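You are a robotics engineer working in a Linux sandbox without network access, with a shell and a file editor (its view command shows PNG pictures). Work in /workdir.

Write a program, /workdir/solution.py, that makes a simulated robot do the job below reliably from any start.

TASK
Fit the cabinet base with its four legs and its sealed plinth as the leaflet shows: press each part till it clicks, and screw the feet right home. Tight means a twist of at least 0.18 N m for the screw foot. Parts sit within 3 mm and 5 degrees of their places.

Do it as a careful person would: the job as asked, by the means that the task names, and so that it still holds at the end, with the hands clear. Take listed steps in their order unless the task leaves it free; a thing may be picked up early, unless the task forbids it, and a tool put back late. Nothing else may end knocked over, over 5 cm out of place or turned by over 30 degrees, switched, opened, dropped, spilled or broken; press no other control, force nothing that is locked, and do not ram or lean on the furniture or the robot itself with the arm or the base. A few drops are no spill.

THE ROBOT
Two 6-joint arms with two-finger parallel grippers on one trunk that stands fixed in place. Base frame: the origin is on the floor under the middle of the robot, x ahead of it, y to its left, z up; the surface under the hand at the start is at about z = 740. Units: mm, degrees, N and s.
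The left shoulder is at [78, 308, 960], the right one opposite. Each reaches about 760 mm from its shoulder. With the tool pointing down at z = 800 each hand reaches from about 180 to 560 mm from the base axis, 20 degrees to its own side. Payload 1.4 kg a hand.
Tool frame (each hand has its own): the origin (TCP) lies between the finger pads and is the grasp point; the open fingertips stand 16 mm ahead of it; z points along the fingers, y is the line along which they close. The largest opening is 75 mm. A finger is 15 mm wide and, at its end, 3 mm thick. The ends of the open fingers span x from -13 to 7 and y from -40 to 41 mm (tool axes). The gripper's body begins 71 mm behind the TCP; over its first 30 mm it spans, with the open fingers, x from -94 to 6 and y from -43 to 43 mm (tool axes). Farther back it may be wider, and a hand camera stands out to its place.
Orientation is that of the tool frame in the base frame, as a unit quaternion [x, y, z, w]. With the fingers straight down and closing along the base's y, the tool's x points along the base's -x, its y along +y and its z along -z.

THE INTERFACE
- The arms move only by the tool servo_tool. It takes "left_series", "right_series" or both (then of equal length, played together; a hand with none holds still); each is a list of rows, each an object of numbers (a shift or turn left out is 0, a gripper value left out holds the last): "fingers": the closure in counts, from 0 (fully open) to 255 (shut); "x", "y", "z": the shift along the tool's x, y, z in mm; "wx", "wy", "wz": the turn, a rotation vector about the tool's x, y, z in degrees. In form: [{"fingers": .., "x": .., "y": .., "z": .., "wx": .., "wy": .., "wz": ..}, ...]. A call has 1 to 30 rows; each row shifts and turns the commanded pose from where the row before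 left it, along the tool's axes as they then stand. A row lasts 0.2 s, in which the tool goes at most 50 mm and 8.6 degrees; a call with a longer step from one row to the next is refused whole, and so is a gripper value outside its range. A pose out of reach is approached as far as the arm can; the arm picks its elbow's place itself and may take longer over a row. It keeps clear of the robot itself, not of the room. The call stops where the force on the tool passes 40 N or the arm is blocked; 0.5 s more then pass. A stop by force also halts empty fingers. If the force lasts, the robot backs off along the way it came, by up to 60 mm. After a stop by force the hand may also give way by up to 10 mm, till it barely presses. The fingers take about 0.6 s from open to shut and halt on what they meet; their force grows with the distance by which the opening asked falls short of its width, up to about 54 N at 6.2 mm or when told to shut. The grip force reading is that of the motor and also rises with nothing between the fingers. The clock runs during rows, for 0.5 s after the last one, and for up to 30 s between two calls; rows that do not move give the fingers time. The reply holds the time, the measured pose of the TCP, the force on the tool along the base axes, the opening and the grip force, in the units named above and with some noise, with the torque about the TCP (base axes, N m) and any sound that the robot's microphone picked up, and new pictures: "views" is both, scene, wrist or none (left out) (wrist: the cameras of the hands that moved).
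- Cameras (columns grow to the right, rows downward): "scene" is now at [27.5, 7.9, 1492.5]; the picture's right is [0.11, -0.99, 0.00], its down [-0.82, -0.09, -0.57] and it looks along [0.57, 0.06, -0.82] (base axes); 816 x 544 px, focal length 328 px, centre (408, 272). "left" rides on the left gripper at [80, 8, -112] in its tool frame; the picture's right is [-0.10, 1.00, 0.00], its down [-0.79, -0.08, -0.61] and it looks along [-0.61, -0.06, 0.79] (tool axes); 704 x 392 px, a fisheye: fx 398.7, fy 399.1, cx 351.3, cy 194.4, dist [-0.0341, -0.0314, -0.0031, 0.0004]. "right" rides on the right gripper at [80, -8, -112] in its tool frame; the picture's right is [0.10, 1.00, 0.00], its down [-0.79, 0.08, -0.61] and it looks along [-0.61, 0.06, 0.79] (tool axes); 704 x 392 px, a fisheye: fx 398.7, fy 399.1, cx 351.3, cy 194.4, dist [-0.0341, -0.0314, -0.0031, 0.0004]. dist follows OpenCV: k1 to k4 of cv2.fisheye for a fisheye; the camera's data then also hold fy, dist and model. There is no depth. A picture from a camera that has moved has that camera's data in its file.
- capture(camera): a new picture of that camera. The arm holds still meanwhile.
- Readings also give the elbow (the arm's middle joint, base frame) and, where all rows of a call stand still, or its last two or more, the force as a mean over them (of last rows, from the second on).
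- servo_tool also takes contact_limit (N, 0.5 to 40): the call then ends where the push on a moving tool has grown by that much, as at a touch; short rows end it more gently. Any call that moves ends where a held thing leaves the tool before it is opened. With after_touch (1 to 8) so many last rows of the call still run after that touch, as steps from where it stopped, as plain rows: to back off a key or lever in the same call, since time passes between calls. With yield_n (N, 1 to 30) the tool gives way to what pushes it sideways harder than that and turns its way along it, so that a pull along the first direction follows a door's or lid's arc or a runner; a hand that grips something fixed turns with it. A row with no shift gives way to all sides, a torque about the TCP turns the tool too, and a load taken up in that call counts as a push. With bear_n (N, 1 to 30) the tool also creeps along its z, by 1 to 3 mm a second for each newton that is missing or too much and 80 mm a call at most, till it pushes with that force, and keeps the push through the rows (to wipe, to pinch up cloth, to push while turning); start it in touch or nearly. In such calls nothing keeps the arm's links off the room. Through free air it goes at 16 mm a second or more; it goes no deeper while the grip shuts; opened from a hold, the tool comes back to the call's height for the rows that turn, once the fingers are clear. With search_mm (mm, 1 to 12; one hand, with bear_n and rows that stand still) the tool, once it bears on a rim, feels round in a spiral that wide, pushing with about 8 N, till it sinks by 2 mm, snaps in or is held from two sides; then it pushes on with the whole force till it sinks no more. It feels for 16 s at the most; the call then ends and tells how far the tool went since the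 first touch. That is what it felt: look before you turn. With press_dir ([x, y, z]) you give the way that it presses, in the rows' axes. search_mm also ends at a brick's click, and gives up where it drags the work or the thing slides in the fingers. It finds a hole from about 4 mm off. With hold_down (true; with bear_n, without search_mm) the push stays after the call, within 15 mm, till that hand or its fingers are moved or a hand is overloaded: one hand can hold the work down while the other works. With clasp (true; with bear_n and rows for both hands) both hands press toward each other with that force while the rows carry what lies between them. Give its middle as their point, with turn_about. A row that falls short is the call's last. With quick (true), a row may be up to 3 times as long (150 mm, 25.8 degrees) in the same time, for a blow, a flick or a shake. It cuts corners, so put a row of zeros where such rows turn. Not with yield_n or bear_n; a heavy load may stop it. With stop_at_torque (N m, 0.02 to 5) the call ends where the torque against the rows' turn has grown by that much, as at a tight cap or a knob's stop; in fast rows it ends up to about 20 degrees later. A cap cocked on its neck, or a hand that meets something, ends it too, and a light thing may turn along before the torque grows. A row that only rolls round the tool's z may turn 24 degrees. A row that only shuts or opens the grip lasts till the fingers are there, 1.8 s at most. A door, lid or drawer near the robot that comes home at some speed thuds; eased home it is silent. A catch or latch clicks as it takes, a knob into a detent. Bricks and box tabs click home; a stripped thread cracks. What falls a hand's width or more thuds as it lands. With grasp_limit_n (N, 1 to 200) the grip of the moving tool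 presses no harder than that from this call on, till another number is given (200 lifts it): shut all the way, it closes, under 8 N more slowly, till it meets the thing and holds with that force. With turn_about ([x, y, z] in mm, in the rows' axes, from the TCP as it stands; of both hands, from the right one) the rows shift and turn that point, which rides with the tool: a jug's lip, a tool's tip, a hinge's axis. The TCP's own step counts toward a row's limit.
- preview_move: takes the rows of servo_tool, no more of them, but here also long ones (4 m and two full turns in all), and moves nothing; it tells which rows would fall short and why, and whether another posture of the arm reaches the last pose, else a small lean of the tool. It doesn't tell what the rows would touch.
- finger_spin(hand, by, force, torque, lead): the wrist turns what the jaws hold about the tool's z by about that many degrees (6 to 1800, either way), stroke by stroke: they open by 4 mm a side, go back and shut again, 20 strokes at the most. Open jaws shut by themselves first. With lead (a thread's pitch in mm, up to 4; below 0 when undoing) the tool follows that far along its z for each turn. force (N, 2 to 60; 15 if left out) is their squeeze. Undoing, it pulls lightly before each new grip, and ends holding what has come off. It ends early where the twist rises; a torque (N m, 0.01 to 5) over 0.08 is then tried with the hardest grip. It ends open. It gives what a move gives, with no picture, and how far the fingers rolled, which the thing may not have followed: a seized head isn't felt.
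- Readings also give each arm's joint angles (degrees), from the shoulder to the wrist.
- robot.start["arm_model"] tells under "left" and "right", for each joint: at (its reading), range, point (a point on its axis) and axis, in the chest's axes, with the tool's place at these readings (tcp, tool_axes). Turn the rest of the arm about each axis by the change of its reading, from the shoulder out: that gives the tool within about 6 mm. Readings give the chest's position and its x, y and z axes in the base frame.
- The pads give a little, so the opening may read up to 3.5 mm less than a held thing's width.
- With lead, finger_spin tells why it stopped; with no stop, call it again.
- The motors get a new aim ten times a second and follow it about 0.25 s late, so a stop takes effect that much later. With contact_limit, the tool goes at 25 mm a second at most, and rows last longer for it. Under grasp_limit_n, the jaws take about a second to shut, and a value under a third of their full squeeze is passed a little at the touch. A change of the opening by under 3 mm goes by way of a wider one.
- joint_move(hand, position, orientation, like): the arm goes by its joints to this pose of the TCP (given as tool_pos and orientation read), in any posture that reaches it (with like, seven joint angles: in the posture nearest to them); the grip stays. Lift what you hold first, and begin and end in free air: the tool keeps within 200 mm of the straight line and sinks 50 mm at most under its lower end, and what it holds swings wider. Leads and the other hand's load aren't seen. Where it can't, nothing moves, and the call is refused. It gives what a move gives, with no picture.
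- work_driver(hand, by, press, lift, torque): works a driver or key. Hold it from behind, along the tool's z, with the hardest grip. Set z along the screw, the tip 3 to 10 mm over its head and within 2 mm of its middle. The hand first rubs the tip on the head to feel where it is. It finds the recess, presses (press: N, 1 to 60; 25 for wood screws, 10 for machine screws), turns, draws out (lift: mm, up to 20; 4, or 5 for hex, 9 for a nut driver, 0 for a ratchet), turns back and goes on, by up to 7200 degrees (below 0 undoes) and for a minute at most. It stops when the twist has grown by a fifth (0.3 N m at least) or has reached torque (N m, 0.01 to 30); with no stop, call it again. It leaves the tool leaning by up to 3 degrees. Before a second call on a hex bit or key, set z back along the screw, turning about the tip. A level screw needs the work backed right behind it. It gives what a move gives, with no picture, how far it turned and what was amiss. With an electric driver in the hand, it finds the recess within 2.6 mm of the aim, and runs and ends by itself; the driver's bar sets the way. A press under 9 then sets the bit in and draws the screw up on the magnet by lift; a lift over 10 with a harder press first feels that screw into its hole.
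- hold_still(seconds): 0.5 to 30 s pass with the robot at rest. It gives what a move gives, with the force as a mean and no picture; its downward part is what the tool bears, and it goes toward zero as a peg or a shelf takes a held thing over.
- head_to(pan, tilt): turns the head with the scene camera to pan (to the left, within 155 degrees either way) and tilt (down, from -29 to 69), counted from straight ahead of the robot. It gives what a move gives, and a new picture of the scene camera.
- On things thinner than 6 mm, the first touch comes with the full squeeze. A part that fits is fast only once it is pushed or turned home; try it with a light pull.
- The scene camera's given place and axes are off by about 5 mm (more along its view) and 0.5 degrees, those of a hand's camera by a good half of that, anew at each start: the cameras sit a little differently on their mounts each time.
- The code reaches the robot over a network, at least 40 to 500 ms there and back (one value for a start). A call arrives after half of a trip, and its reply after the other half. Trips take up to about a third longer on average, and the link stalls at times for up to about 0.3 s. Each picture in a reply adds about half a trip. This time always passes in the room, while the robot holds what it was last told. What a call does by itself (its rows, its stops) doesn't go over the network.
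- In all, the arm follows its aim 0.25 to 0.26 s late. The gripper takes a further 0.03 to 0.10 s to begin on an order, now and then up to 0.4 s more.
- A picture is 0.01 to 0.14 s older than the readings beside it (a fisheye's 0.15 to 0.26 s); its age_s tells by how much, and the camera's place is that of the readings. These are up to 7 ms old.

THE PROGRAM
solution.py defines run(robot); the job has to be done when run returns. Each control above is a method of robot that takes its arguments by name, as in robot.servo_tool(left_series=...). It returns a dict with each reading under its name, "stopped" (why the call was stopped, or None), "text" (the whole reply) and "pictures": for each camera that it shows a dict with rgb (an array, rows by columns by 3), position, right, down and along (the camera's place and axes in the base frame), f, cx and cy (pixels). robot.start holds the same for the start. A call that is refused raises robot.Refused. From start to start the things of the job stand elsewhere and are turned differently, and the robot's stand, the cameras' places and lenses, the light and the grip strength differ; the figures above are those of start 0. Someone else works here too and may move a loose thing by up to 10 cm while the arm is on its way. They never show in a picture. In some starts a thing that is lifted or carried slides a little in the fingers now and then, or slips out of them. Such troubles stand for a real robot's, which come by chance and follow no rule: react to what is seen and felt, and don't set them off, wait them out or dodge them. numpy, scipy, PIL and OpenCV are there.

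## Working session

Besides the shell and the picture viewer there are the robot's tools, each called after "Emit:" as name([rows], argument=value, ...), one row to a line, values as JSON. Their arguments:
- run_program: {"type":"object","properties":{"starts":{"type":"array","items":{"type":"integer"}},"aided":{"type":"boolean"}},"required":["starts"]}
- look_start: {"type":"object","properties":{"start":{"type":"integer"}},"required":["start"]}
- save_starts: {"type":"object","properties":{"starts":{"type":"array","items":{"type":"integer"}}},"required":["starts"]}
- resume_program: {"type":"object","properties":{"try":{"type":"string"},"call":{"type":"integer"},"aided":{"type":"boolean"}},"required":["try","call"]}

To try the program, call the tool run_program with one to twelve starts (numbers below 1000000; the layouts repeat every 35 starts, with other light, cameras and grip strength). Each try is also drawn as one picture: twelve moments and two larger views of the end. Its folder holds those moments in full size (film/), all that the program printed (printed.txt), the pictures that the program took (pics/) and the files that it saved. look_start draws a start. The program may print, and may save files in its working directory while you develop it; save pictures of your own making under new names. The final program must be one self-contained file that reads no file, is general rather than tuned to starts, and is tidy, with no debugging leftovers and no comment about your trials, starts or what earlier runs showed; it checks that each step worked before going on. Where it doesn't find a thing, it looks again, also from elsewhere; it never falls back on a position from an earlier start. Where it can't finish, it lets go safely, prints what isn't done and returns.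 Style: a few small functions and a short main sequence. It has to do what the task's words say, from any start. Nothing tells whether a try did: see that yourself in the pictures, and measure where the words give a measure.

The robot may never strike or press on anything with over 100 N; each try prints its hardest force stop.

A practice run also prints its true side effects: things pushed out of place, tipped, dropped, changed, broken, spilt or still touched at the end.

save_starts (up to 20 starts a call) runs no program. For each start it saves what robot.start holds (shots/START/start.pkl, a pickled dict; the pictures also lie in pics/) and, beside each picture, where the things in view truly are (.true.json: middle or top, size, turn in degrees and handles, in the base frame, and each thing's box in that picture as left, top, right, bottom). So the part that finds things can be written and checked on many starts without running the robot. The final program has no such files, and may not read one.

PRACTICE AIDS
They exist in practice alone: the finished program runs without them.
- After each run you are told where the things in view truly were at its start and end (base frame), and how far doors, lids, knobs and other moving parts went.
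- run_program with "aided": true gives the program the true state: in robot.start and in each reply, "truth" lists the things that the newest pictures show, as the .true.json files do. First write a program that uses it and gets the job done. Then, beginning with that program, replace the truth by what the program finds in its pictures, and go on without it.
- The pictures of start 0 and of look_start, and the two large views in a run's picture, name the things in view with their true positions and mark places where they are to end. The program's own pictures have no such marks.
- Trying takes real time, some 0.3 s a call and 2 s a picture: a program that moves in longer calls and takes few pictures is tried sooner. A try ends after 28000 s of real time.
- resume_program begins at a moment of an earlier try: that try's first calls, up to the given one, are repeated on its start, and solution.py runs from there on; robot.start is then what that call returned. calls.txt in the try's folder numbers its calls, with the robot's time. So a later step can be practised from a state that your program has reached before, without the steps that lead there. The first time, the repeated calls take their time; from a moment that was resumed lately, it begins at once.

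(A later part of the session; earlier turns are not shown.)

```bash
cd /workdir; cat src/d_arm.py src/e_bench.py src/f_calibrate.py
```

```text
# ---------------------------------------------------------------- one arm

JOINTS = [0, 1, 3, 4, 5, 6]                           # where the six joints are in the readings
UPRIGHT = np.array([0, 0, 90, 0, 90, 0])              # the readings from which angles count here
LINKS = np.array([(20, 0, 0), (0, 0, 264), (245, 0, 60), (74, 0, 0), (0, 0, 0)], float)
FLANGE = twist([0, 90, 0, 166.3, 0, -44])
STIFFNESS = np.radians([80, 80, 80, 11, 10, 10]) * 1000   # N mm a degree
SLACK = np.array([0.28, 0.7, 0.55, 0.42, 0.45, 0.42])     # lag from friction
BACKLASH = np.array([0.17, 0.05, 0, 0.02, 0.055, 0.065])
SAG = np.array([0, 0.18, 0, 0.5, 1.1, 0])                 # for each 100 mm of the hand's lever
FINGER = np.array([(16, -7, 2.5), (3, -16, 4.8), (-10, -25, 7), (-28, -40, 14),
                   (-50, -70, 23), (-62, -94, 24)])   # sections: z, x of the back edge, thickness
OPEN = 75.0
PINCH = np.array([0, 0, 9.0])    # the point of the tool that is laid on a gripped thing


def finger_corners(side, opening, sections):
    return np.array([(x, side * (opening / 2 + y), z) for z, back, thick in sections
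                     for x in np.linspace(6, back, 2 + int(-back // 12)) for y in (0, thick)])


@cache
def hand_balls(opening):
    """Balls (x, y, z, radius) that stand for the hand, in its tool frame."""
    fingers = np.vstack([finger_corners(side, opening, FINGER) for side in (-1, 1)])
    body = [(x, y, -82, 20) for x in (-12, -44, -76) for y in (-28, 0, 28)]
    return np.vstack([np.c_[fingers, np.zeros(len(fingers))], body,
                      [(-44, 0, -125, 34), (20, 0, -125, 14), (50, 0, -125, 14), (90, 0, -124, 27)]])


def rows_between(A, B):
    step = untwist(inv(A) @ B)
    count = int(max(norm(step[:3]) / 8.4, norm(step[3:]) / 48)) + 1
    marks = [twist(step * k / count) for k in range(count + 1)]
    return [dict(zip(("wx", "wy", "wz", "x", "y", "z"), untwist(inv(a) @ b).tolist()))
            for a, b in zip(marks, marks[1:])]


class Arm:
    """One arm: its calibrated kinematics, its camera, and moves that allow for joint friction."""

    def __init__(self, robot, side):
        self.robot, self.side = robot, side
        self.outward = 1 if side == "left" else -1
        self.base = np.array([60, 300 * self.outward, 960.0])
        self.signs = np.array([-self.outward, 1, 1, 1, self.outward, -self.outward])
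        ranges = np.array(robot.start["arm_model"][side]["range"])[JOINTS]
        self.limits = np.sort((ranges.T - UPRIGHT) * self.signs, 0)
        self.errors = np.zeros((4, 6))  # the joints' offsets and sags, twists of the base and the camera
        self.lean, self.play = np.zeros(6), np.zeros(6)   # taken-up friction and backlash
        self.held, self.grip, self.span = None, None, 0   # the thing in the hand, its pose there, its width
        self.clicks = 0
        self.read(robot.start)
        self.aim = self.q.copy()
        self.mount = inv(self.frames(self.q)[-1]) @ View(robot.start["pictures"][side]).T

    # kinematics

    def frames(self, q):
        T, frames = np.eye(4), []
        for link, axis, angle in zip([self.base, *LINKS], (Z, Y, Y, Y, Z, X), q):
            T = T @ pose(cv2.Rodrigues(axis * np.radians(angle))[0], link)
            frames.append(T)
        return np.array(frames + [T @ FLANGE])

    def jacobian(self, q, point=(0, 0, 0)):
        """How a point of the tool (mm) and the tool's turn follow each joint, per radian."""
        frames = self.frames(q)
        axes = frames[range(6), :3, [2, 1, 1, 1, 2, 0]]
        return np.c_[np.cross(axes, carry(frames[-1], point) - frames[:6, :3, 3]), axes].T

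    def sag(self, angles):
        return -(SAG + self.errors[1]) * self.jacobian(angles, (-35, 0, -100))[2] / 100

    def true_frames(self, q):
        angles = q + self.errors[0]
        mounting = shift(self.base) @ twist(self.errors[2]) @ shift(-self.base)
        return mounting @ self.frames(angles + self.sag(angles))

    def tool_at(self, q):
        return self.true_frames(q)[-1]

    def camera_at(self, q):
        return self.tool_at(q) @ twist(self.errors[3]) @ self.mount

    @property
    def tool(self):
        return self.tool_at(self.q + self.play)

    def joints_for(self, T, margin=0.0):
        """The joint angles for a tool pose, or None where it is out of reach."""
        flange = inv(shift(self.base) @ twist(self.errors[2])) @ T @ inv(FLANGE)
        wrist = flange[:3, 3]
        plane = turn(Z * heading(wrist))[:3, :3].T
        wrist, (ahead, across, _) = plane @ wrist, (plane @ flange[:3, :3]).T
        pitch, yaw = np.degrees([np.arctan2(-ahead[2], ahead[0]), np.arcsin(ahead[1] * 0.999999)])
        pitch = wrapped(pitch - 45) + 45
        across = (turn(Y * pitch) @ turn(Z * yaw))[:3, :3].T @ across
        span = wrist - LINKS[0] - turn(Y * pitch)[:3, :3] @ LINKS[3]
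        upper, fore, length = norm(LINKS[1]), norm(LINKS[2]), norm(span)
        if not 100 < length < upper + fore - 1 - 2.5 * margin:
            return None
        rise = heading(span[::2])
        lift = np.degrees(np.arccos((upper ** 2 + length ** 2 - fore ** 2) / (2 * upper * length)))
        droop = np.degrees(np.arccos((fore ** 2 + length ** 2 - upper ** 2) / (2 * fore * length)))
        shoulder, forearm = 90 - rise - lift, droop - rise + heading(LINKS[2, ::2])
        angles = np.array([-heading(plane[:, 0]), shoulder, forearm - shoulder, pitch - forearm,
                           yaw, heading(across[1:])])
        q = angles - self.errors[0] - self.sag(angles)
        return q if ((q > self.limits[0] + margin) & (q < self.limits[1] - margin)).all() else None

    def reach(self, T):
        q = self.joints_for(T)
        if q is None:
            raise Setback(f"out of the {self.side} arm's reach")
        return q

    def line(self, A, B, step=10.0, margin=0.0):
        """The joint angles along a straight move of the tool, or None."""
        way = untwist(inv(A) @ B)
        count = int(max(norm(way[3:]), 3 * norm(way[:3])) / step) + 1
        path = [self.joints_for(A @ twist(way * (k + 1) / count), margin) for k in range(count)]
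        return None if any(q is None for q in path) else path

    def balls(self, q, opening):
        frames = self.true_frames(q)
        hand, (elbow, wrist, knuckle) = hand_balls(round(opening)), frames[2:5, :3, 3]
        links = np.vstack([np.linspace(elbow, wrist, 5), knuckle, knuckle + 40 * frames[4, :3, 2]])
        return np.vstack([np.c_[carry(frames[-1], hand[:, :3]), hand[:, 3]], np.c_[links, [42] * 7]])

    # talking to the robot

    def read(self, reply):
        q = (np.array(reply[self.side + "_joint angles"])[JOINTS] - UPRIGHT) * self.signs
        slope = np.radians(self.jacobian(q)[:3])
        miss = reply[self.side + "_tool_pos"] - self.frames(q)[-1, :3, 3]
        self.q = q + slope.T @ solve(slope @ slope.T + 12 * np.eye(3), miss)
        self.width = reply[self.side + "_grip_width"]
        self.force = np.array(reply.get(self.side + "_mean force", reply[self.side + "_force"]))
        self.torque = np.array(reply[self.side + "_torque"])
        self.clicks += any(sound in reply["text"] for sound in ("snap", "click")) - ("pop" in reply["text"])

    def send(self, aims, opening=None, rest=1, **options):
        """Leads the command through these joint angles, one to a row."""
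        poses = [self.frames(aim)[-1] for aim in [self.aim, *aims]]
        rows = [row for A, B in zip(poses, poses[1:]) for row in rows_between(A, B)]
        rows += [{"x": 0.0} for _ in range(rest)]
        if opening is not None:
            rows[0]["fingers"] = round(255 * (1 - min(opening, OPEN) / OPEN))
        for aim in aims:
            lean = self.lean + aim - self.aim
            self.aim, self.lean = aim, np.clip(lean, -SLACK, SLACK)
            self.play = np.clip(self.play - (lean - self.lean), -BACKLASH, BACKLASH)
        for first in range(0, len(rows), 30):
            reply = self.robot.servo_tool(**{self.side + "_series": rows[first:first + 30]}, **options)
            self.read(reply)
            if reply["stopped"]:
                self.aim, self.lean = self.q.copy(), np.zeros(6)
                return reply["stopped"]
        return None

    def lead_for(self, q, point, force, torque=(0, 0, 0)):
        """How far the command has to lead for a point of the tool to exert a force and torque (N mm)."""
        return self.jacobian(q, point).T @ np.r_[force, torque] / STIFFNESS

    def burden(self, q):
        return self.lead_for(q, self.grip[:3, 3], self.held.shape.weight * Z) if self.held else np.zeros(6)

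    def follow(self, path, opening=None, load=None, **options):
        """Moves through these joint angles, each joint led by as much as friction holds it back.
        A load is a further lead that builds up against a contact; a move without one ends in
        free air, and so tells how far the robot's command has drifted."""
        aims, lean, last = [], self.lean, self.q + self.play
        for q in path:
            lean = np.clip(lean + SLACK * (q - last) / 0.1, -SLACK, SLACK)
            aims.append(q + (0 if load is None else load) + self.burden(q) + lean * (1 + BACKLASH / SLACK))
            last = q
        stopped = self.send(aims, opening, **options)
        if stopped and "stop_at_torque" not in options:
            raise Setback(f"the {self.side} arm was {stopped}")
        if load is None:
            self.aim = self.aim + 0.6 * np.clip(self.q + self.play - last, -1.5, 1.5)
        return stopped

    def move(self, T, step=10.0, opening=None, load=None):
        """Moves the tool straight to a pose, by a step (mm) a row."""
        path = self.line(self.tool, T, step)
        if path is None:
            raise Setback(f"out of the {self.side} arm's reach")
        self.follow(path, opening, load)

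    def settle(self, T, within=2.0):
        for _ in range(3):
            if apart(T, self.tool) > within:
                self.move(T)

    def hop(self, T):
        """Lifts the tool and lowers it straight to a pose.  Every joint comes in from one side,
        so that friction acts alike in each hop."""
        end = self.reach(T)
        way = 3 * (end - self.reach(shift(-5 * Z) @ T))
        detour = np.where(way < -0.02, -1, 1) * np.maximum(2 * SLACK - 0.75 * abs(way), 0)
        shares = np.linspace(1, 0, 9)[:, None]
        self.follow([end + way / 2, *(end + shares * way + np.maximum(shares - 0.25, 0) / 0.75 * detour)])

    def relax(self):
        self.send(list(np.linspace(self.aim, self.q, 3)[1:]))
        self.lean = np.zeros(6)

    def set_fingers(self, opening, **options):
        self.send([], opening, rest=2, **options)

    def look(self):
        view = View(self.robot.capture(camera=self.side)["pictures"][self.side])
        view.q = self.q + self.play
        return self.register(view, self.width)

    def hide_in(self, view):
        """Masks this arm in another camera's view."""
        balls = self.balls(self.q, self.width)
        corners = balls[:, None, :3] + balls[:, None, 3:] * np.vstack([np.eye(3), -np.eye(3)])
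        for piece in (corners[:-20], corners[-20:-7], corners[-7:]):
            view.hide(piece.reshape(-1, 3), 3)
        return view

    def register(self, view, opening, margin=3):
        """Gives a view its calibrated pose and masks the hand in it."""
        view.T, view.tool = self.camera_at(view.q), self.tool_at(view.q)
        for side, k in product((-1, 1), range(len(FINGER) - 1)):
            view.hide(carry(view.tool, finger_corners(side, opening, FINGER[k:k + 2])), margin)
        view.hide(carry(view.tool, list(product((6, -94), (-62, 0, 62), (-61, -100)))), margin)
        return view


# ---------------------------------------------------------------- the bench: keeping clear

READY = np.array([0, 0, 15, 65, 0, 0.0])    # a posture with the hand high above the bench
STRETCHED = np.array([-180, -180, -55, -180, -70, -180])   # no route goes below these joint angles
CHANCE = np.random.default_rng(0)


class Bench:
    """The arms and what is known of the things around them."""

    def __init__(self, robot):
        self.robot = robot
        self.arms = [Arm(robot, "left"), Arm(robot, "right")]
        self.things = [Thing(STAND, np.eye(4))]
        self.panel = None
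        self.table, self.bare = None, None    # the table's corners, and the points of it that lie bare
        self.scene_error = np.eye(4)
        self.lost_at = TABLE * Z + 400 * X    # where a thing was last missed

    def other(self, arm):
        return self.arms[arm is self.arms[0]]

    def all(self, *shapes):
        return [thing for thing in self.things if thing.shape in shapes]

    def around(self, thing):
        """The other things that may hide some of this one."""
        return [other for other in self.things
                if other is not thing and apart(other.T, thing.T) < other.shape.radius + thing.shape.radius + 100]

    def lose(self, thing):
        self.things.remove(thing)
        self.lost_at = thing.at
        return Setback(f"the {thing.shape.name} is not where it was")

    def clearance(self, balls, ignore=()):
        """For each set of balls, the gap to the table and to the things on it."""
        balls = np.array(balls)
        gaps = np.minimum(balls[..., 2] - TABLE, BODY.distance(balls[..., :3])) - balls[..., 3]
        for thing in self.things:
            if thing in ignore or any(thing is arm.held for arm in self.arms):
                continue
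            near = norm(balls[..., :3] - thing.at, axis=-1) < thing.shape.radius + 70
            if near.any():
                gap = thing.shape.distance(carry(inv(thing.T), balls[near][:, :3])) - balls[near][:, 3]
                gaps[near] = np.minimum(gaps[near], gap)
        return gaps.min(-1)

    def move_panel(self, T):
        change = T @ inv(self.panel.T)
        for thing in self.things:
            if thing.seat is not None:
                thing.T = change @ thing.T

    def scene(self):
        view = View(self.robot.capture(camera="scene")["pictures"]["scene"])
        view.T = view.T @ self.scene_error
        for arm in self.arms:
            arm.hide_in(view)
        view.hide(STAND.points, 4)
        return view


def gap_between(some, others):
    return (norm(some[..., None, :3] - others[:, :3], axis=-1) - some[..., 3:] - others[:, 3]).min((-1, -2))


def loaded_balls(arm, q, opening):
    """The arm's balls, with those of the thing that it holds."""
    balls = arm.balls(q, opening)
    if arm.held is None:
        return balls
    points = arm.held.shape.points
    points = carry(arm.tool_at(q) @ arm.grip, points[::max(3, len(points) // 150)])
    return np.vstack([balls, np.c_[points, np.full(len(points), 2)]])


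def joint_path(start, goal, step):
    count = int(np.max(abs(goal - start) * [1.4, 1.4, 1, 0.8, 0.7, 0.6]) / step) + 2
    share = np.arange(1, count + 1) / count
    return list(start + np.outer(share - np.sin(2 * np.pi * share) / 9, goal - start))


def ways_up(arm, q):
    """This posture and some above it."""
    T = arm.tool_at(q)
    inward = unit((arm.base - T[:3, 3]) * [1, 1, 0])
    raised = [arm.joints_for(shift(up * Z + back * inward) @ T, 1)
              for up, back in ((50, 0), (50, 30), (110, 0), (110, 50), (160, 100))]
    ready = [np.r_[q[0], READY[1:5], q[5]], np.r_[q[0], -20, 25, 50, 0, q[5]]]
    return [q] + [posture for posture in raised if posture is not None] + ready


def ways_round(arm, start, goal):
    """Some random postures on the first half of a way."""
    postures = start + np.outer(CHANCE.uniform(0, 0.6, 10), goal - start) + CHANCE.normal(0, 14, (10, 6))
    return list(np.clip(postures - [0, 10, 0, 0, 0, 0], np.maximum(arm.limits[0] + 4, STRETCHED), arm.limits[1] - 4))


def route(bench, arm, goal, opening):
    """A short route by way of two postures that keeps clear of everything."""
    other = bench.other(arm)
    other_balls = loaded_balls(other, other.q, other.width)[::-2]

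    def gaps(path):
        balls = np.array([loaded_balls(arm, q, opening) for q in path])
        return np.minimum(bench.clearance(balls), gap_between(balls[:, ::-2], other_balls))

    def wanted_gap(q):
        T = arm.tool_at(q)
        return min(18, *(gap - 3 + apart(T, end) / 9 for end, gap in ends))

    def clear(a, b):
        path = joint_path(a, b, 3)
        return all((gaps(part) > [wanted_gap(q) for q in part]).all() for part in (path[::-5], path))

    ends = list(zip((arm.tool_at(arm.q), arm.tool_at(goal)), gaps([arm.q, goal])))
    exits, entries, new_exits, new_entries = [], [], ways_up(arm, arm.q), ways_up(arm, goal)
    for _ in range(12):
        new_exits = [q for q in new_exits if len(exits) < 12 and clear(arm.q, q)]
        new_entries = [q for q in new_entries if len(entries) < 20 and clear(goal, q)]
        entries += new_entries
        routes = [[arm.q, a, b, goal] for a, b in [*product(new_exits, entries), *product(exits, new_entries)]]
        for stops in sorted(routes, key=lambda stops: norm(np.diff(stops, axis=0), axis=1).sum()):
            if clear(*stops[1:3]):
                return stops
        exits += new_exits
        new_exits, new_entries = ways_round(arm, arm.q, goal), ways_round(arm, goal, arm.q)
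    raise Setback(f"no clear route for the {arm.side} arm")


def travel(bench, arm, goal, opening=None):
    """Takes the arm through free air to these joint angles."""
    stops = route(bench, arm, goal, max(arm.width, opening or 0))
    step = 4.5 if arm.held else 7
    arm.follow([q for a, b in zip(stops, stops[1:]) if a is not b for q in joint_path(a, b, step)], opening)


def park(bench, arm):
    goal = READY + [75 * arm.outward, 0, 0, 0, 0, 0]
    if abs(goal - arm.q).max() > 5:
        travel(bench, arm, goal)


def vantages(bench, arm, point, distances, gap=30):
    """Postures in free air from which the hand's camera looks at a point."""
    other = bench.other(arm)
    other_balls, postures = loaded_balls(other, other.q, other.width), []
    for yaw, pitch, lean, distance in product(range(-150, 151, 30), (-15, 5, 25), (-25, 0, 25), distances):
        T = shift(point) @ downward(yaw, pitch) @ turn(X * lean)
        q = arm.joints_for(T @ shift(distance * np.array([0.42, 0, -0.9]) - arm.mount[:3, 3]), 6)
        if q is not None and arm.tool_at(q)[2, 3] > TABLE + 125:
            balls = arm.balls(q, OPEN)
            if min(bench.clearance(balls), gap_between(balls, other_balls)) > gap:
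                postures.append(q)
    return postures


# ---------------------------------------------------------------- calibration on the panel

CELL = 2.0   # mm a pixel of a plan view
CELLS = np.dstack(np.meshgrid(np.arange(1800 / CELL), np.arange(850 / CELL)))


def plan_points(cells, height):
    cells = np.asarray(cells, float)
    return np.stack([100 + CELL * cells[..., 1], CELL * cells[..., 0] - 900, 0 * cells[..., 0] + height], -1)


def plan_view(view, image, height):
    """An image of the scene as a map of the level plane at this height."""
    return sample(image, view.project(plan_points(CELLS, height)))


def patches(mask, least):
    """The pixels of each connected patch of a mask, the largest first."""
    count, labels, stats, _ = cv2.connectedComponentsWithStats(np.uint8(mask))
    order = sorted(range(1, count), key=lambda k: -stats[k, 4])
    return [np.argwhere(labels == k)[:, ::-1] for k in order if stats[k, 4] >= least]


def box_around(cells, height):
    """The pose (x along its length), length and width of the least rectangle round a patch."""
    a, b, c, _ = plan_points(cv2.boxPoints(cv2.minAreaRect(np.float32(cells))), height)
    short, long = sorted((a - b, c - b), key=norm)
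    return aligned((a + c) / 2, Z, np.cross(Z, long)), norm(long), norm(short)


def find_panel(view):
    """The panel's pose in a scene picture, found by what shows of its blue stripe."""
    red, _, blue = np.moveaxis(plan_view(view, view.rgb, TABLE + 18), 2, 0)
    stripes = [box_around(cells, TABLE + 18) for cells in patches((blue > 1.5 * red) & (blue > 80), 150)]
    poses = [T @ turn(Z * angle) @ shift((x, -124, 0)) for T, length, width in stripes if length < 330 and width < 35
             for angle in (0, 180) for x in range(-120, 121, 20) if abs(x) < 170 - length / 2]
    poses = sorted((slide(view, PANEL, T, 7, 1.5) for T in poses), key=lambda guess: guess[0])[-6:]
    fits = [fit([view], PANEL, T, (0.6, 0.6, 5, 20, 20, 10), (6, 4, 3, 2)) for _, T in poses]
    return best_fit(fits).T if fits and best_fit(fits).support > 0.4 else None


def calibration_views(bench, arm):
    """Pictures of the panel from postures that differ as much as they can."""
    options = [q for q in vantages(bench, arm, bench.panel.at, (310, 370, 440), 45) if arm.tool_at(q)[2, 3] > 900]
    if len(options) < 10:
        raise Setback("the panel is out of reach")
    chosen = [options[len(options) // 2]]
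    while len(chosen) < 10:
        chosen.append(max(options, key=lambda q: norm((q - chosen) * [1, 1, 1, 1, 1, 0.5], axis=1).min()))
    views = []
    for q in sorted(chosen, key=lambda q: q[5]):
        travel(bench, arm, q, OPEN)
        views.append(arm.look())
    park(bench, arm)
    return views


def find_fingers(arm, views):
    """Corrects the camera's mount by where the open fingers appear."""
    marks = []
    for side in (-1, 1):
        for a, b, out, step in [((6, 2.9, 13), (6, 6.8, -9), Y, 1.5), ((6, 10.85, -20), (6, 20.1, -42), Y, 3),
                                ((-8.5, 0, 13), (-34.5, 0, -25), -Y, 3), ((6, 0.3, 15.2), (6, 1.8, 15.2), Z, 0.3)]:
            mirror, gap = np.array([1, side, 1]), Y * OPEN / 2
            marks.append(line_edge((a + gap) * mirror, (b + gap) * mirror, out * mirror, step, 1))
    fingers = Shape("fingers", boxes=[(-7, 6, -40, 40, -50, 16)], marks=np.vstack(marks))
    mean = copy(views[0])
    mean.raw, mean.free, mean.T = np.mean([view.raw for view in views], 0), np.ones_like(mean.free), arm.mount
    found = fit([mean], fingers, slide(mean, fingers, np.eye(4), 24, 2)[1], (0.2, 0.2, 0.2, 3, 3, 3),
                (12, 8, 5, 3, 2, 2), prior=np.eye(4))
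    if found.support < 0.5:
        raise Setback(f"the {arm.side} camera does not show the fingers")
    arm.mount = inv(found.T) @ arm.mount


def adjust(bench, sightings):
    """Fits both arms' errors and the panel's place to the sightings (arm, view, fit) of the panel."""
    spread = np.r_[0.7, 6, 6, np.tile(np.r_[0.5, 0.7, 1.2, 3, 3, 3, 0.01, 0.1, 0.15, 0.25, 0.3, 0.3,
                                            0.5, 0.8, 0.01, 7, 5, 4, [0.3] * 3, [0.5] * 3], 2)]
    start, x = bench.panel.T, np.r_[0, 0, 0, np.ravel([arm.errors for arm in bench.arms])]
    scatter = np.diag([0.1, 0.1, 0.1, 0.5, 0.5, 0.5]) ** 2
    scales = [np.linalg.cholesky(inv(2 * inv(found.information) + scatter)).T for _, _, found in sightings]

    def misses(x):
        bench.panel.T = start @ twist([0, 0, x[0], x[1], x[2], 0])
        bench.arms[0].errors, bench.arms[1].errors = x[3:].reshape(2, 4, 6)
        return np.array([scale @ untwist(inv(arm.camera_at(view.q) @ inv(view.T) @ found.T) @ bench.panel.T)
                         for scale, (arm, view, found) in zip(scales, sightings)])

    for tolerance in (100, 20, 6, 4, 4):
        miss = misses(x)
        slope = np.array([(misses(x + step) - miss).ravel() / 0.01 for step in 0.01 * np.eye(len(x))])
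        weight = np.repeat(1 / (1 + (norm(miss, axis=1) / tolerance) ** 2), 6)
        x = x - solve(slope * weight @ slope.T + np.diag(spread ** -2.0),
                      slope @ (weight * miss.ravel()) + x / spread ** 2)
    return norm(misses(x), axis=1)


def calibrate(bench, scene):
    """Calibrates both arms, their cameras and the scene camera on the panel."""
    seen, sightings, wide = bench.panel.T, [], (8, 8, 8, 40, 40, 40)
    bench.panel.T = level(seen, TABLE + 18)
    for arm in bench.arms:
        views = calibration_views(bench, arm)
        find_fingers(arm, views)
        for view in views:
            arm.register(view, OPEN)
            guesses = [slide(view, PANEL, seen @ turn(Z * angle), 72, 4)[1] for angle in (-5, 0, 5)]
            fits = [fit([view], PANEL, guess, wide, (20, 14, 10, 6, 3, 2)) for guess in guesses]
            sightings.append((arm, view, max(fits, key=lambda found: found.support)))
    adjust(bench, [sighting for sighting in sightings if sighting[2].support > 0.55])
    sightings = [(arm, arm.register(view, OPEN), fit([view], PANEL, bench.panel.T, wide)) for arm, view, _ in sightings]
    misses = adjust(bench, sightings)
    print('calib', misses, untwist(bench.panel.T))  #DBG
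    if np.median(misses.reshape(2, -1), 1).max() > 5:
        raise Setback("the arms could not be calibrated on the panel")
    bench.scene_error = inv(scene.T) @ bench.panel.T @ inv(seen) @ scene.T
```

```bash
cd /workdir; cat src/g_survey.py
```

```text
# ---------------------------------------------------------------- finding the large things

def best_boxes(plan, height, length, width, count):
    """The poses of the level rectangles of a plan view that stand out most from all round them."""
    plan, long, wide, best = cv2.pyrDown(np.float32(plan)), round(length / CELL / 2), round(width / CELL / 2), []
    for angle in np.arange(0, 180, 1.5):
        warp = cv2.getRotationMatrix2D((225, 106), angle, 1) + [[0, 0, 25], [0, 0, 144]]
        turned = cv2.warpAffine(plan, warp, (500, 500), borderMode=cv2.BORDER_REPLICATE)
        sides, ends = cv2.blur(turned, (long, 3)), cv2.blur(turned, (3, wide))
        score = (cv2.blur(turned, (long, wide | 1))
                 - np.maximum(*(np.roll(sides, way * (wide // 2 + 3), 0) for way in (-1, 1))) * 0.8
                 - sum(np.roll(ends, way * (long // 2 + 2), 1) for way in (-1, 1)) * 0.1)
        for _ in range(count):
            _, top, _, at = cv2.minMaxLoc(score)
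            best.append((-top, angle, plan_points(2 * cv2.invertAffineTransform(warp) @ [*at, 1], height)))
            cv2.circle(score, at, 35, -1, -1)
    poses = []
    for _, angle, centre in sorted(best, key=lambda box: box[0]):
        if all(norm(centre - T[:3, 3]) > width + 30 for T in poses):
            poses.append(shift(centre) @ turn(Z * (90 - angle)))
    return poses[:count]


def opened(mask, size):
    return cv2.morphologyEx(np.uint8(mask), cv2.MORPH_OPEN, np.ones((size, size)))


def grey_map(bench, view):
    """How much each pixel has the colour of the grey parts (0 to 1)."""
    warmth, brightness = view.tones(bench.bare)
    return (np.clip((-0.04 - warmth) / 0.05, 0, 1) * (warmth > -0.35) * (brightness < 0.95)).astype(np.float32)


def overview(bench):
    """A scene picture of the table's top alone, with the arms out of the way."""
    for arm in bench.arms:
        park(bench, arm)
    scene = bench.scene()
    warmth, brightness = scene.tones(bench.panel.at + disc(100, 4) * [2, 7, 0])
    plain = plan_view(scene, np.float32((abs(cv2.blur(warmth, (3, 3))) < 0.04) & (brightness > 0.6)), TABLE) > 0.5
    cells = patches(opened(plan_view(scene, warmth, TABLE) > 0, 5) | opened(plain, 9), 5000)
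    points = [plan_points(patch, TABLE) for patch in cells]
    points = np.vstack([patch for patch in points if norm(patch.mean(0) - bench.panel.at) < 650])
    (x0, y0, _), (x1, y1, _) = np.percentile(points, (0.2, 99.5), axis=0)
    bench.table = np.array([(x0, y0, TABLE), (x0, y1, TABLE), (x1, y1, TABLE), (x1, y0, TABLE)])
    scene.free *= cv2.fillConvexPoly(0 * scene.free, np.int32(scene.project(bench.table)), 1)
    bare = plan_points(CELLS, TABLE)[::5, ::5][plain[::5, ::5]]
    bench.bare = bare[scene.sees(bare)]
    return scene


def find_furnishings(bench, scene):
    """Finds the two trays and the leaflet, which the hands have to keep off."""
    warmth, brightness = scene.tones(bench.bare)
    from_panel = PANEL.distance(carry(inv(bench.panel.T), plan_points(CELLS, TABLE)))
    brown = np.clip((warmth - 0.02) / 0.06, 0, 1) + 0.6 * grey_map(bench, scene) * scene.free
    trays = best_boxes(plan_view(scene, brown, TABLE + 25) * (from_panel < 260), TABLE + 25, 320, 160, 2)
    bench.things += [Thing(TRAY, fit([scene], TRAY, T, (0.1, 0.1, 3, 9, 9, 0.1), (4, 3, 2)).T) for T in trays]
    paper = plan_view(scene, scene.free * (warmth < -0.08) * (brightness > 1), TABLE) * (from_panel > 25)
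    for cells in patches(cv2.blur(paper, (7, 7)) > 0.45, 3000):
        points = plan_points(cells, TABLE)
        a, b = (points[np.argmin(points @ [1, side, 0])] for side in (-0.6, 0.6))
        if norm(a - b) > 300:
            bench.things.append(Thing(LEAFLET, aligned((a + b) / 2, Z, np.cross(a - b, Z))))


def find_long(bench, scene, shape):
    """Where the scene picture has the board, by its pale top edge, or the grey strip."""
    warmth, brightness = scene.tones(bench.bare)
    if shape is STRIP:
        feature, height, size = grey_map(bench, scene) * (brightness > 0.35), 8, (324, 20)
    else:
        feature, height, size = np.clip(brightness - 6 * warmth - 1, 0, 0.7) * (brightness > 1), 96, (320, 16)
    feature = np.where(scene.free, feature, feature.max())
    T = best_boxes(plan_view(scene, feature, TABLE + height), TABLE + height, *size, 1)[0]
    return T @ shift(-46 * Z * (shape is BOARD))


# ---------------------------------------------------------------- finding the parts

WANTED = {SOCKET: 4, TUBE: 4, CLIP: 2, FOOT: 4, BOARD: 1, STRIP: 1}
SPINS = [turn(Z * angle) for angle in range(0, 360, 15)]
LEANS = [turn(Z * 137.5 * k) @ turn(Y * np.degrees(np.arccos(1 - k / 40))) for k in range(81)]


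def dark_map(bench, view):
    return grey_map(bench, view) * np.clip((0.85 - view.tones(bench.bare)[1]) / 0.2, 0, 1)


def cream_map(bench, view):
    """The pixels of narrow pale things, as the clips are."""
    warmth, brightness = view.tones(bench.bare)
    size = int(18 * view.focal[0] / (view.T[2, 3] - TABLE))
    around = cv2.morphologyEx(brightness, cv2.MORPH_OPEN, np.ones((size, size)))
    return cv2.dilate(np.float32((warmth < -0.01) & (brightness > np.maximum(around + 0.3, 1.05))), None)


LEGS = [SOCKET, TUBE, FOOT]
COLOURS = {SOCKET: dark_map, TUBE: dark_map, FOOT: dark_map, CLIP: cream_map}


def spots(bench, views, colour, least, unseen=0.3):
    """The places where the pictures show a colour that no known thing explains, the clearest first.
    What no picture shows counts as having the colour to some degree."""
    cells = plan_points(CELLS[::3, ::3], TABLE + 28)
    on_table = ((cells > bench.table[0]) & (cells < bench.table[2] - 40))[..., :2].all(2)
    handy = np.clip((950 - np.min([norm(cells - arm.base, axis=2) for arm in bench.arms], 0)) / 330, 0, 1)
    handy *= on_table & (bench.clearance(np.dstack([cells, 0 * handy])[:, :, None], bench.all(TRAY)) > 5)
    screens = [thing for thing in bench.things if thing.shape not in (TRAY, colour is dark_map and PANEL)]
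    total, weight = 0.01 * unseen, 0.01
    for view in views:
        pixels, eye = view.project(cells), view.T[:3, 3]
        clear = on_table & view.sees(cells) & (unit(eye - cells)[..., 2] > 0.5)
        clear[clear] = unscreened(eye, view.on_level(pixels[clear], TABLE), screens)
        total, weight = total + clear * sample(colour(bench, view), pixels), weight + clear
    plan, found = cv2.blur(handy * total / weight, (5, 5)), []
    while plan.max() > least:
        at = cv2.minMaxLoc(plan)[3]
        found.append(cells[at[::-1]])
        cv2.circle(plan, at, 8, 0, -1)
    return found


def look_over(bench, arm, points):
    """Hand pictures in which each of the points shows from near by, from two directions."""
    points, screens = np.reshape(points, (-1, 3)), bench.all(BOARD, LEAFLET, STAND, TUBE)
    postures = [q for point in points for q in vantages(bench, arm, point, (210, 270, 340))]
    if not postures:
        return []
    blank, sights, merits, views = arm.look(), [], [], []
    blank.free = cv2.erode(blank.free, np.ones((75, 75)))
    for q in postures:
        blank.T = arm.camera_at(q)
        sight = blank.T[:3, 3] - points
        clear = np.mean([unscreened(blank.T[:3, 3], points - down * Z, screens) for down in (0, 22)], 0) ** 2
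        sights.append(unit(sight))
        merits.append(clear * blank.sees(points) * np.clip((420 - norm(sight, axis=1)) / 200, 0, CHANCE.uniform(0.7, 1)))
    sights, merits, wanted = np.array(sights), np.array(merits), np.full(len(points), 1.4)
    while (merits @ wanted).any():
        k = np.argmax(merits @ wanted / (150 + norm(postures - arm.q, axis=1)))
        try:
            travel(bench, arm, postures[k], OPEN)
            views.append(arm.look())
            wanted = np.maximum(wanted - np.maximum(merits[k], 0.4) * (merits[k] > 0), 0)
            merits[((sights * sights[k]).sum(2) > np.cos(np.radians(28))) & (merits[k] > 0)] = 0
        except Setback:
            merits[k] = 0
    print('looked', arm.side, len(points), len(postures), len(views), wanted)  #DBG
    park(bench, arm)
    return views


def views_of(views, point, screens, count):
    """The views that show the surroundings of a point best."""
    def merit(view):
        around, eye = point + disc(20, 10), view.T[:3, 3]
        return np.mean(view.sees(around) & unscreened(eye, around, screens)) ** 2 / norm(eye - point)

    return [view for view in sorted(views, key=merit)[-count:] if merit(view) > 1 / 700]


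def standing(shape, T, point):
    """The pose with these axes that rests on the level of a point."""
    return pose(T[:3, :3], point - (shape.points @ T[2, :3]).min() * Z)


def tint(bench, views, colour, screens):
    """Gives each view a map: 1 where it shows a colour, -1 where not, 0 where a known part is in the way."""
    for view in views:
        rest = copy(view)
        rest.free = view.free.copy()
        for thing in screens:
            if thing.shape in WANTED:
                rest.hide(carry(thing.T, thing.shape.points), 1)
        view.colour = (2 * colour(bench, view) - 1) * rest.free


def coverage(view, points, moves):
    """For each move of a solid's points: how much more of its outline is filled with the colour than not."""
    bins = np.int32(view.project(points) * norm(points.mean(0) - view.T[:3, 3]) / view.focal[0] / 4) @ [1, 1000]
    points = points[np.unique(bins, return_index=True)[1]]
    return sample(view.colour, view.project(points @ moves[:, :3, :3].swapaxes(1, 2) + moves[:, None, :3, 3])).sum(1)


def guesses(views, shape, stances, moves, screens, count=1):
    """The likeliest poses of a shape, by colour and by edges, among some stances with small moves."""
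    grid = CHANCE.uniform(shape.points.min(0), shape.points.max(0), (15000, 3))
    bulk, found = grid[shape.distance(grid) < 0], []
    fillings = [sum(coverage(view, carry(T, bulk), moves) for view in views) / 100 for T in stances]
    for filled, T in sorted(zip(fillings, stances), key=lambda pair: pair[0].max())[-30:]:
        best = moves[np.argsort(-filled)[:40]]
        found += [(score + filled.max(), T) for score, T in likeliest(views, shape, T, best, 3, count, screens)]
    return [T for _, T in sorted(found, key=lambda guess: -guess[0])[:6]]


def agree(views, shape, T, screens):
    """Fits a pose to views that are a little out of register: to each by itself, and then to the fits."""
    lean, scatter = 8 if shape in LEGS else 0.5, np.diag([0.4, 0.4, 0.4, 2, 2, 2]) ** 2
    for reaches in (7, 5, 3), (4, 3, 2):
        starts = [slide(view, shape, T, 2 * reaches[0], 2, screens)[1] for view in views]
        fits = [fit([view], shape, start, (lean, lean, 8, 6, 6, 6), reaches, screens, T) for view, start in zip(views, starts)]
        weights = [inv(inv(found.information) + scatter) * (found.support + 0.01) ** 2 for found in fits]
        T = T @ twist(solve(sum(weights), sum(weight @ untwist(inv(T) @ found.T) for weight, found in zip(weights, fits))))
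    return T


def borne_out(views, shape, poses, screens):
    """The best fit of some poses to several views, and its support."""
    best = 0, None
    for k, T in enumerate(poses):
        if k == 0 or 0.05 * k + 0.18 < best[0] < 0.7:
            T = agree(views, shape, T, screens)
            supports = [fit([view], shape, slide(view, shape, T, 7, 1.5, screens)[1], (1, 1, 1, 2, 2, 2), (4, 2), screens).support
                        for view in views]
            seen, whole = ([len(seen_edges(view, shape, T, some)) for view in views] for some in (screens, ()))
            support = np.dot(supports, seen) / max(sum(seen), 0.7 * sum(whole), 180)
            best = (support, Thing(shape, T)) if support > best[0] else best
    return best


def identify(bench, views, point, shapes, stances):
    """The support for the part that the nearest views show at a point, and that part."""
    screens = bench.around(Thing(TUBE, shift(point)))
    tall = [thing for thing in screens if thing.shape not in (TRAY, PANEL)]
    views, found = views_of(views, point, screens, 3), [(0, None)]
    identify.views = views  #DBG
    moves = np.array([shift(step + up * Z) for step in disc(32, 4) for up in range(0, 25, 6)])
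    tint(bench, views, COLOURS[shapes[0]], screens)
    for shape in shapes * (len(views) > 1):
        poses = [standing(shape, stance, np.r_[point[:2], TABLE]) for stance in stances]
        found.append(borne_out(views, shape, guesses(views, shape, poses, moves, tall, 1 + 5 // len(poses)), screens))
    return max(found, key=lambda item: item[0])


def ends_of(thing):
    return [carry(thing.T, (x, 0, thing.shape.top + 22)) for x in (-150, 150)]


def refine_long(bench, views, thing):
    """Fits the board or the strip to near views of its ends; forgets it where they do not show it."""
    bench.things.remove(thing)
    views = list({view: 0 for end in ends_of(thing) for view in views_of(views, end, bench.things, 2)})
    moves = [twist([0, 0, *move]) for move in product((-2, -1, 0, 1, 2), range(-44, 45, 4), range(-12, 13, 3), (0,))]
    moves = thing.T @ moves @ inv(thing.T)
    if len(views) > 1:
        if thing.shape is STRIP:
            tint(bench, views, grey_map, bench.things)
            poses = guesses(views, STRIP, [thing.T], moves, bench.things, 5)
        else:
            poses = [T for way in SPINS[::12] for _, T in likeliest(views, BOARD, thing.T @ way, moves, 3, 3)]
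        support, found = borne_out(views, thing.shape, poses, bench.things)
        print('long', thing.shape.name, round(support, 2), found and untwist(found.T)); refine_long.views = views  #DBG
        bench.things += [found] * int(support > 0.3)


def sunk(bench, thing):
    """How far a thing seems to lie in the table or, with what is too wide for the holes, in a tray."""
    points = thing.shape.points
    wide = carry(thing.T, points[norm(points[:, :2], axis=1) > 17])
    depths = [-TRAY.distance(carry(inv(tray.T), wide)).min() for tray in bench.all(TRAY) if tilt(thing.T) < 10]
    return max(0, TABLE - carry(thing.T, points)[:, 2].min() - 0.5, *(depth - tilt(thing.T) / 2.5 for depth in depths))


def lacking(bench, shape):
    return WANTED[shape] - sum(thing.shape is shape for thing in bench.things)


def name_parts(bench, scene, views, points, enough):
    """Adds the small parts that the views show near these points, the upright and clear ones first."""
    for kinds, stances, least in (LEGS, SPINS[:1], 0.62), ([CLIP], SPINS, 0.55), (LEGS, SPINS[:1], 0.58), (LEGS, LEANS, enough):
        def vacant(point, room):
            return all(norm(thing.at - point) > room for thing in bench.things if thing.shape.rings)

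        shapes = [shape for shape in kinds if lacking(bench, shape)]
        places = [point for point in (shapes and spots(bench, [scene, *views], COLOURS[shapes[0]], 0.33))
                  if vacant(point, 38) and norm(points - point, axis=1).min() < 55]
        found = [identify(bench, views, point, shapes, stances)
                 for point in places[:4 + sum(lacking(bench, shape) for shape in shapes)]]
        for support, thing in sorted(found, key=lambda item: -item[0]):
            if thing: print('part', thing.shape.name, round(support, 2), thing.at, round(tilt(thing.T)), support > least)  #DBG
            if support > least and lacking(bench, thing.shape) and vacant(thing.at, 25):
                bench.things.append(Thing(thing.shape, shift(sunk(bench, thing) * Z) @ thing.T))


def suspects(bench, views, least, unseen):
    colours = {colour: 0 for shape, colour in COLOURS.items() if lacking(bench, shape)}
    return [point for colour in colours for point in spots(bench, views, colour, least, unseen)]


def search(bench, scene, views, points, enough):
    """Adds near views of some points, and of the long parts if they are lacking; notes what these show."""
    long = [Thing(shape, find_long(bench, scene, shape)) for shape in (BOARD, STRIP) if lacking(bench, shape)]
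    bench.things += long
    points = [end for thing in long for end in ends_of(thing)] + points()
    for arm in bench.arms:
        views += look_over(bench, arm, [point for point in points if point[1] * arm.outward > 0])
    for thing in long:
        refine_long(bench, views, thing)
    if points:
        name_parts(bench, scene, views, np.array(points), enough)


def survey(bench):
    """Looks for the parts whose places are not known, in likely places first and then in hidden ones."""
    scene, views = overview(bench), []
    search(bench, scene, views, lambda: suspects(bench, [scene], 0.55, 0.3), 0.57)
    search(bench, scene, views, lambda: suspects(bench, [scene], 0.36, 0.3), 0.49)
    hidden = sorted(suspects(bench, [scene, *views], 0.33, 1), key=lambda point: norm(point - bench.lost_at))
    for k in range(0, len(hidden), 12):
        if any(lacking(bench, shape) for shape in COLOURS):
            search(bench, scene, views, lambda: hidden[k:k + 12], 0.43)


def missing(bench, scene):
    """The loose parts that a scene picture ought to show and does not."""
    def gone(thing):
        points = carry(thing.T, 0.7 * thing.shape.points)
        return (scene.sees(points).all() and sample(COLOURS[thing.shape](bench, scene), scene.project(points)).mean() < 0.2
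                and unscreened(scene.T[:3, 3], points, bench.around(thing)).mean() > 0.6)

    return [thing for thing in bench.all(*COLOURS) if thing.seat is None and gone(thing)]


def take_stock(bench):
    """Checks that the panel and the loose parts are where they were, and finds those that are not."""
    scene = bench.scene()
    poses = [level(T, TABLE + 18) for T in (bench.panel.T, find_panel(scene)) if T is not None]
    seen = best_fit(fit([scene], PANEL, T, (0.3, 0.3, 2, 3, 3, 1), (3, 2)) for T in poses)
    if seen.support > 0.55 and abs(carry(seen.T, HOLES) - carry(bench.panel.T, HOLES)).max() > 5:
        print('panel moved', seen.support, untwist(inv(bench.panel.T) @ seen.T))  #DBG
        bench.move_panel(seen.T)
    for thing in missing(bench, scene) and missing(bench, overview(bench)):
        print('gone', thing.shape.name, thing.at)  #DBG
        bench.lose(thing)
    if any(lacking(bench, shape) for shape in WANTED):
        survey(bench)
```

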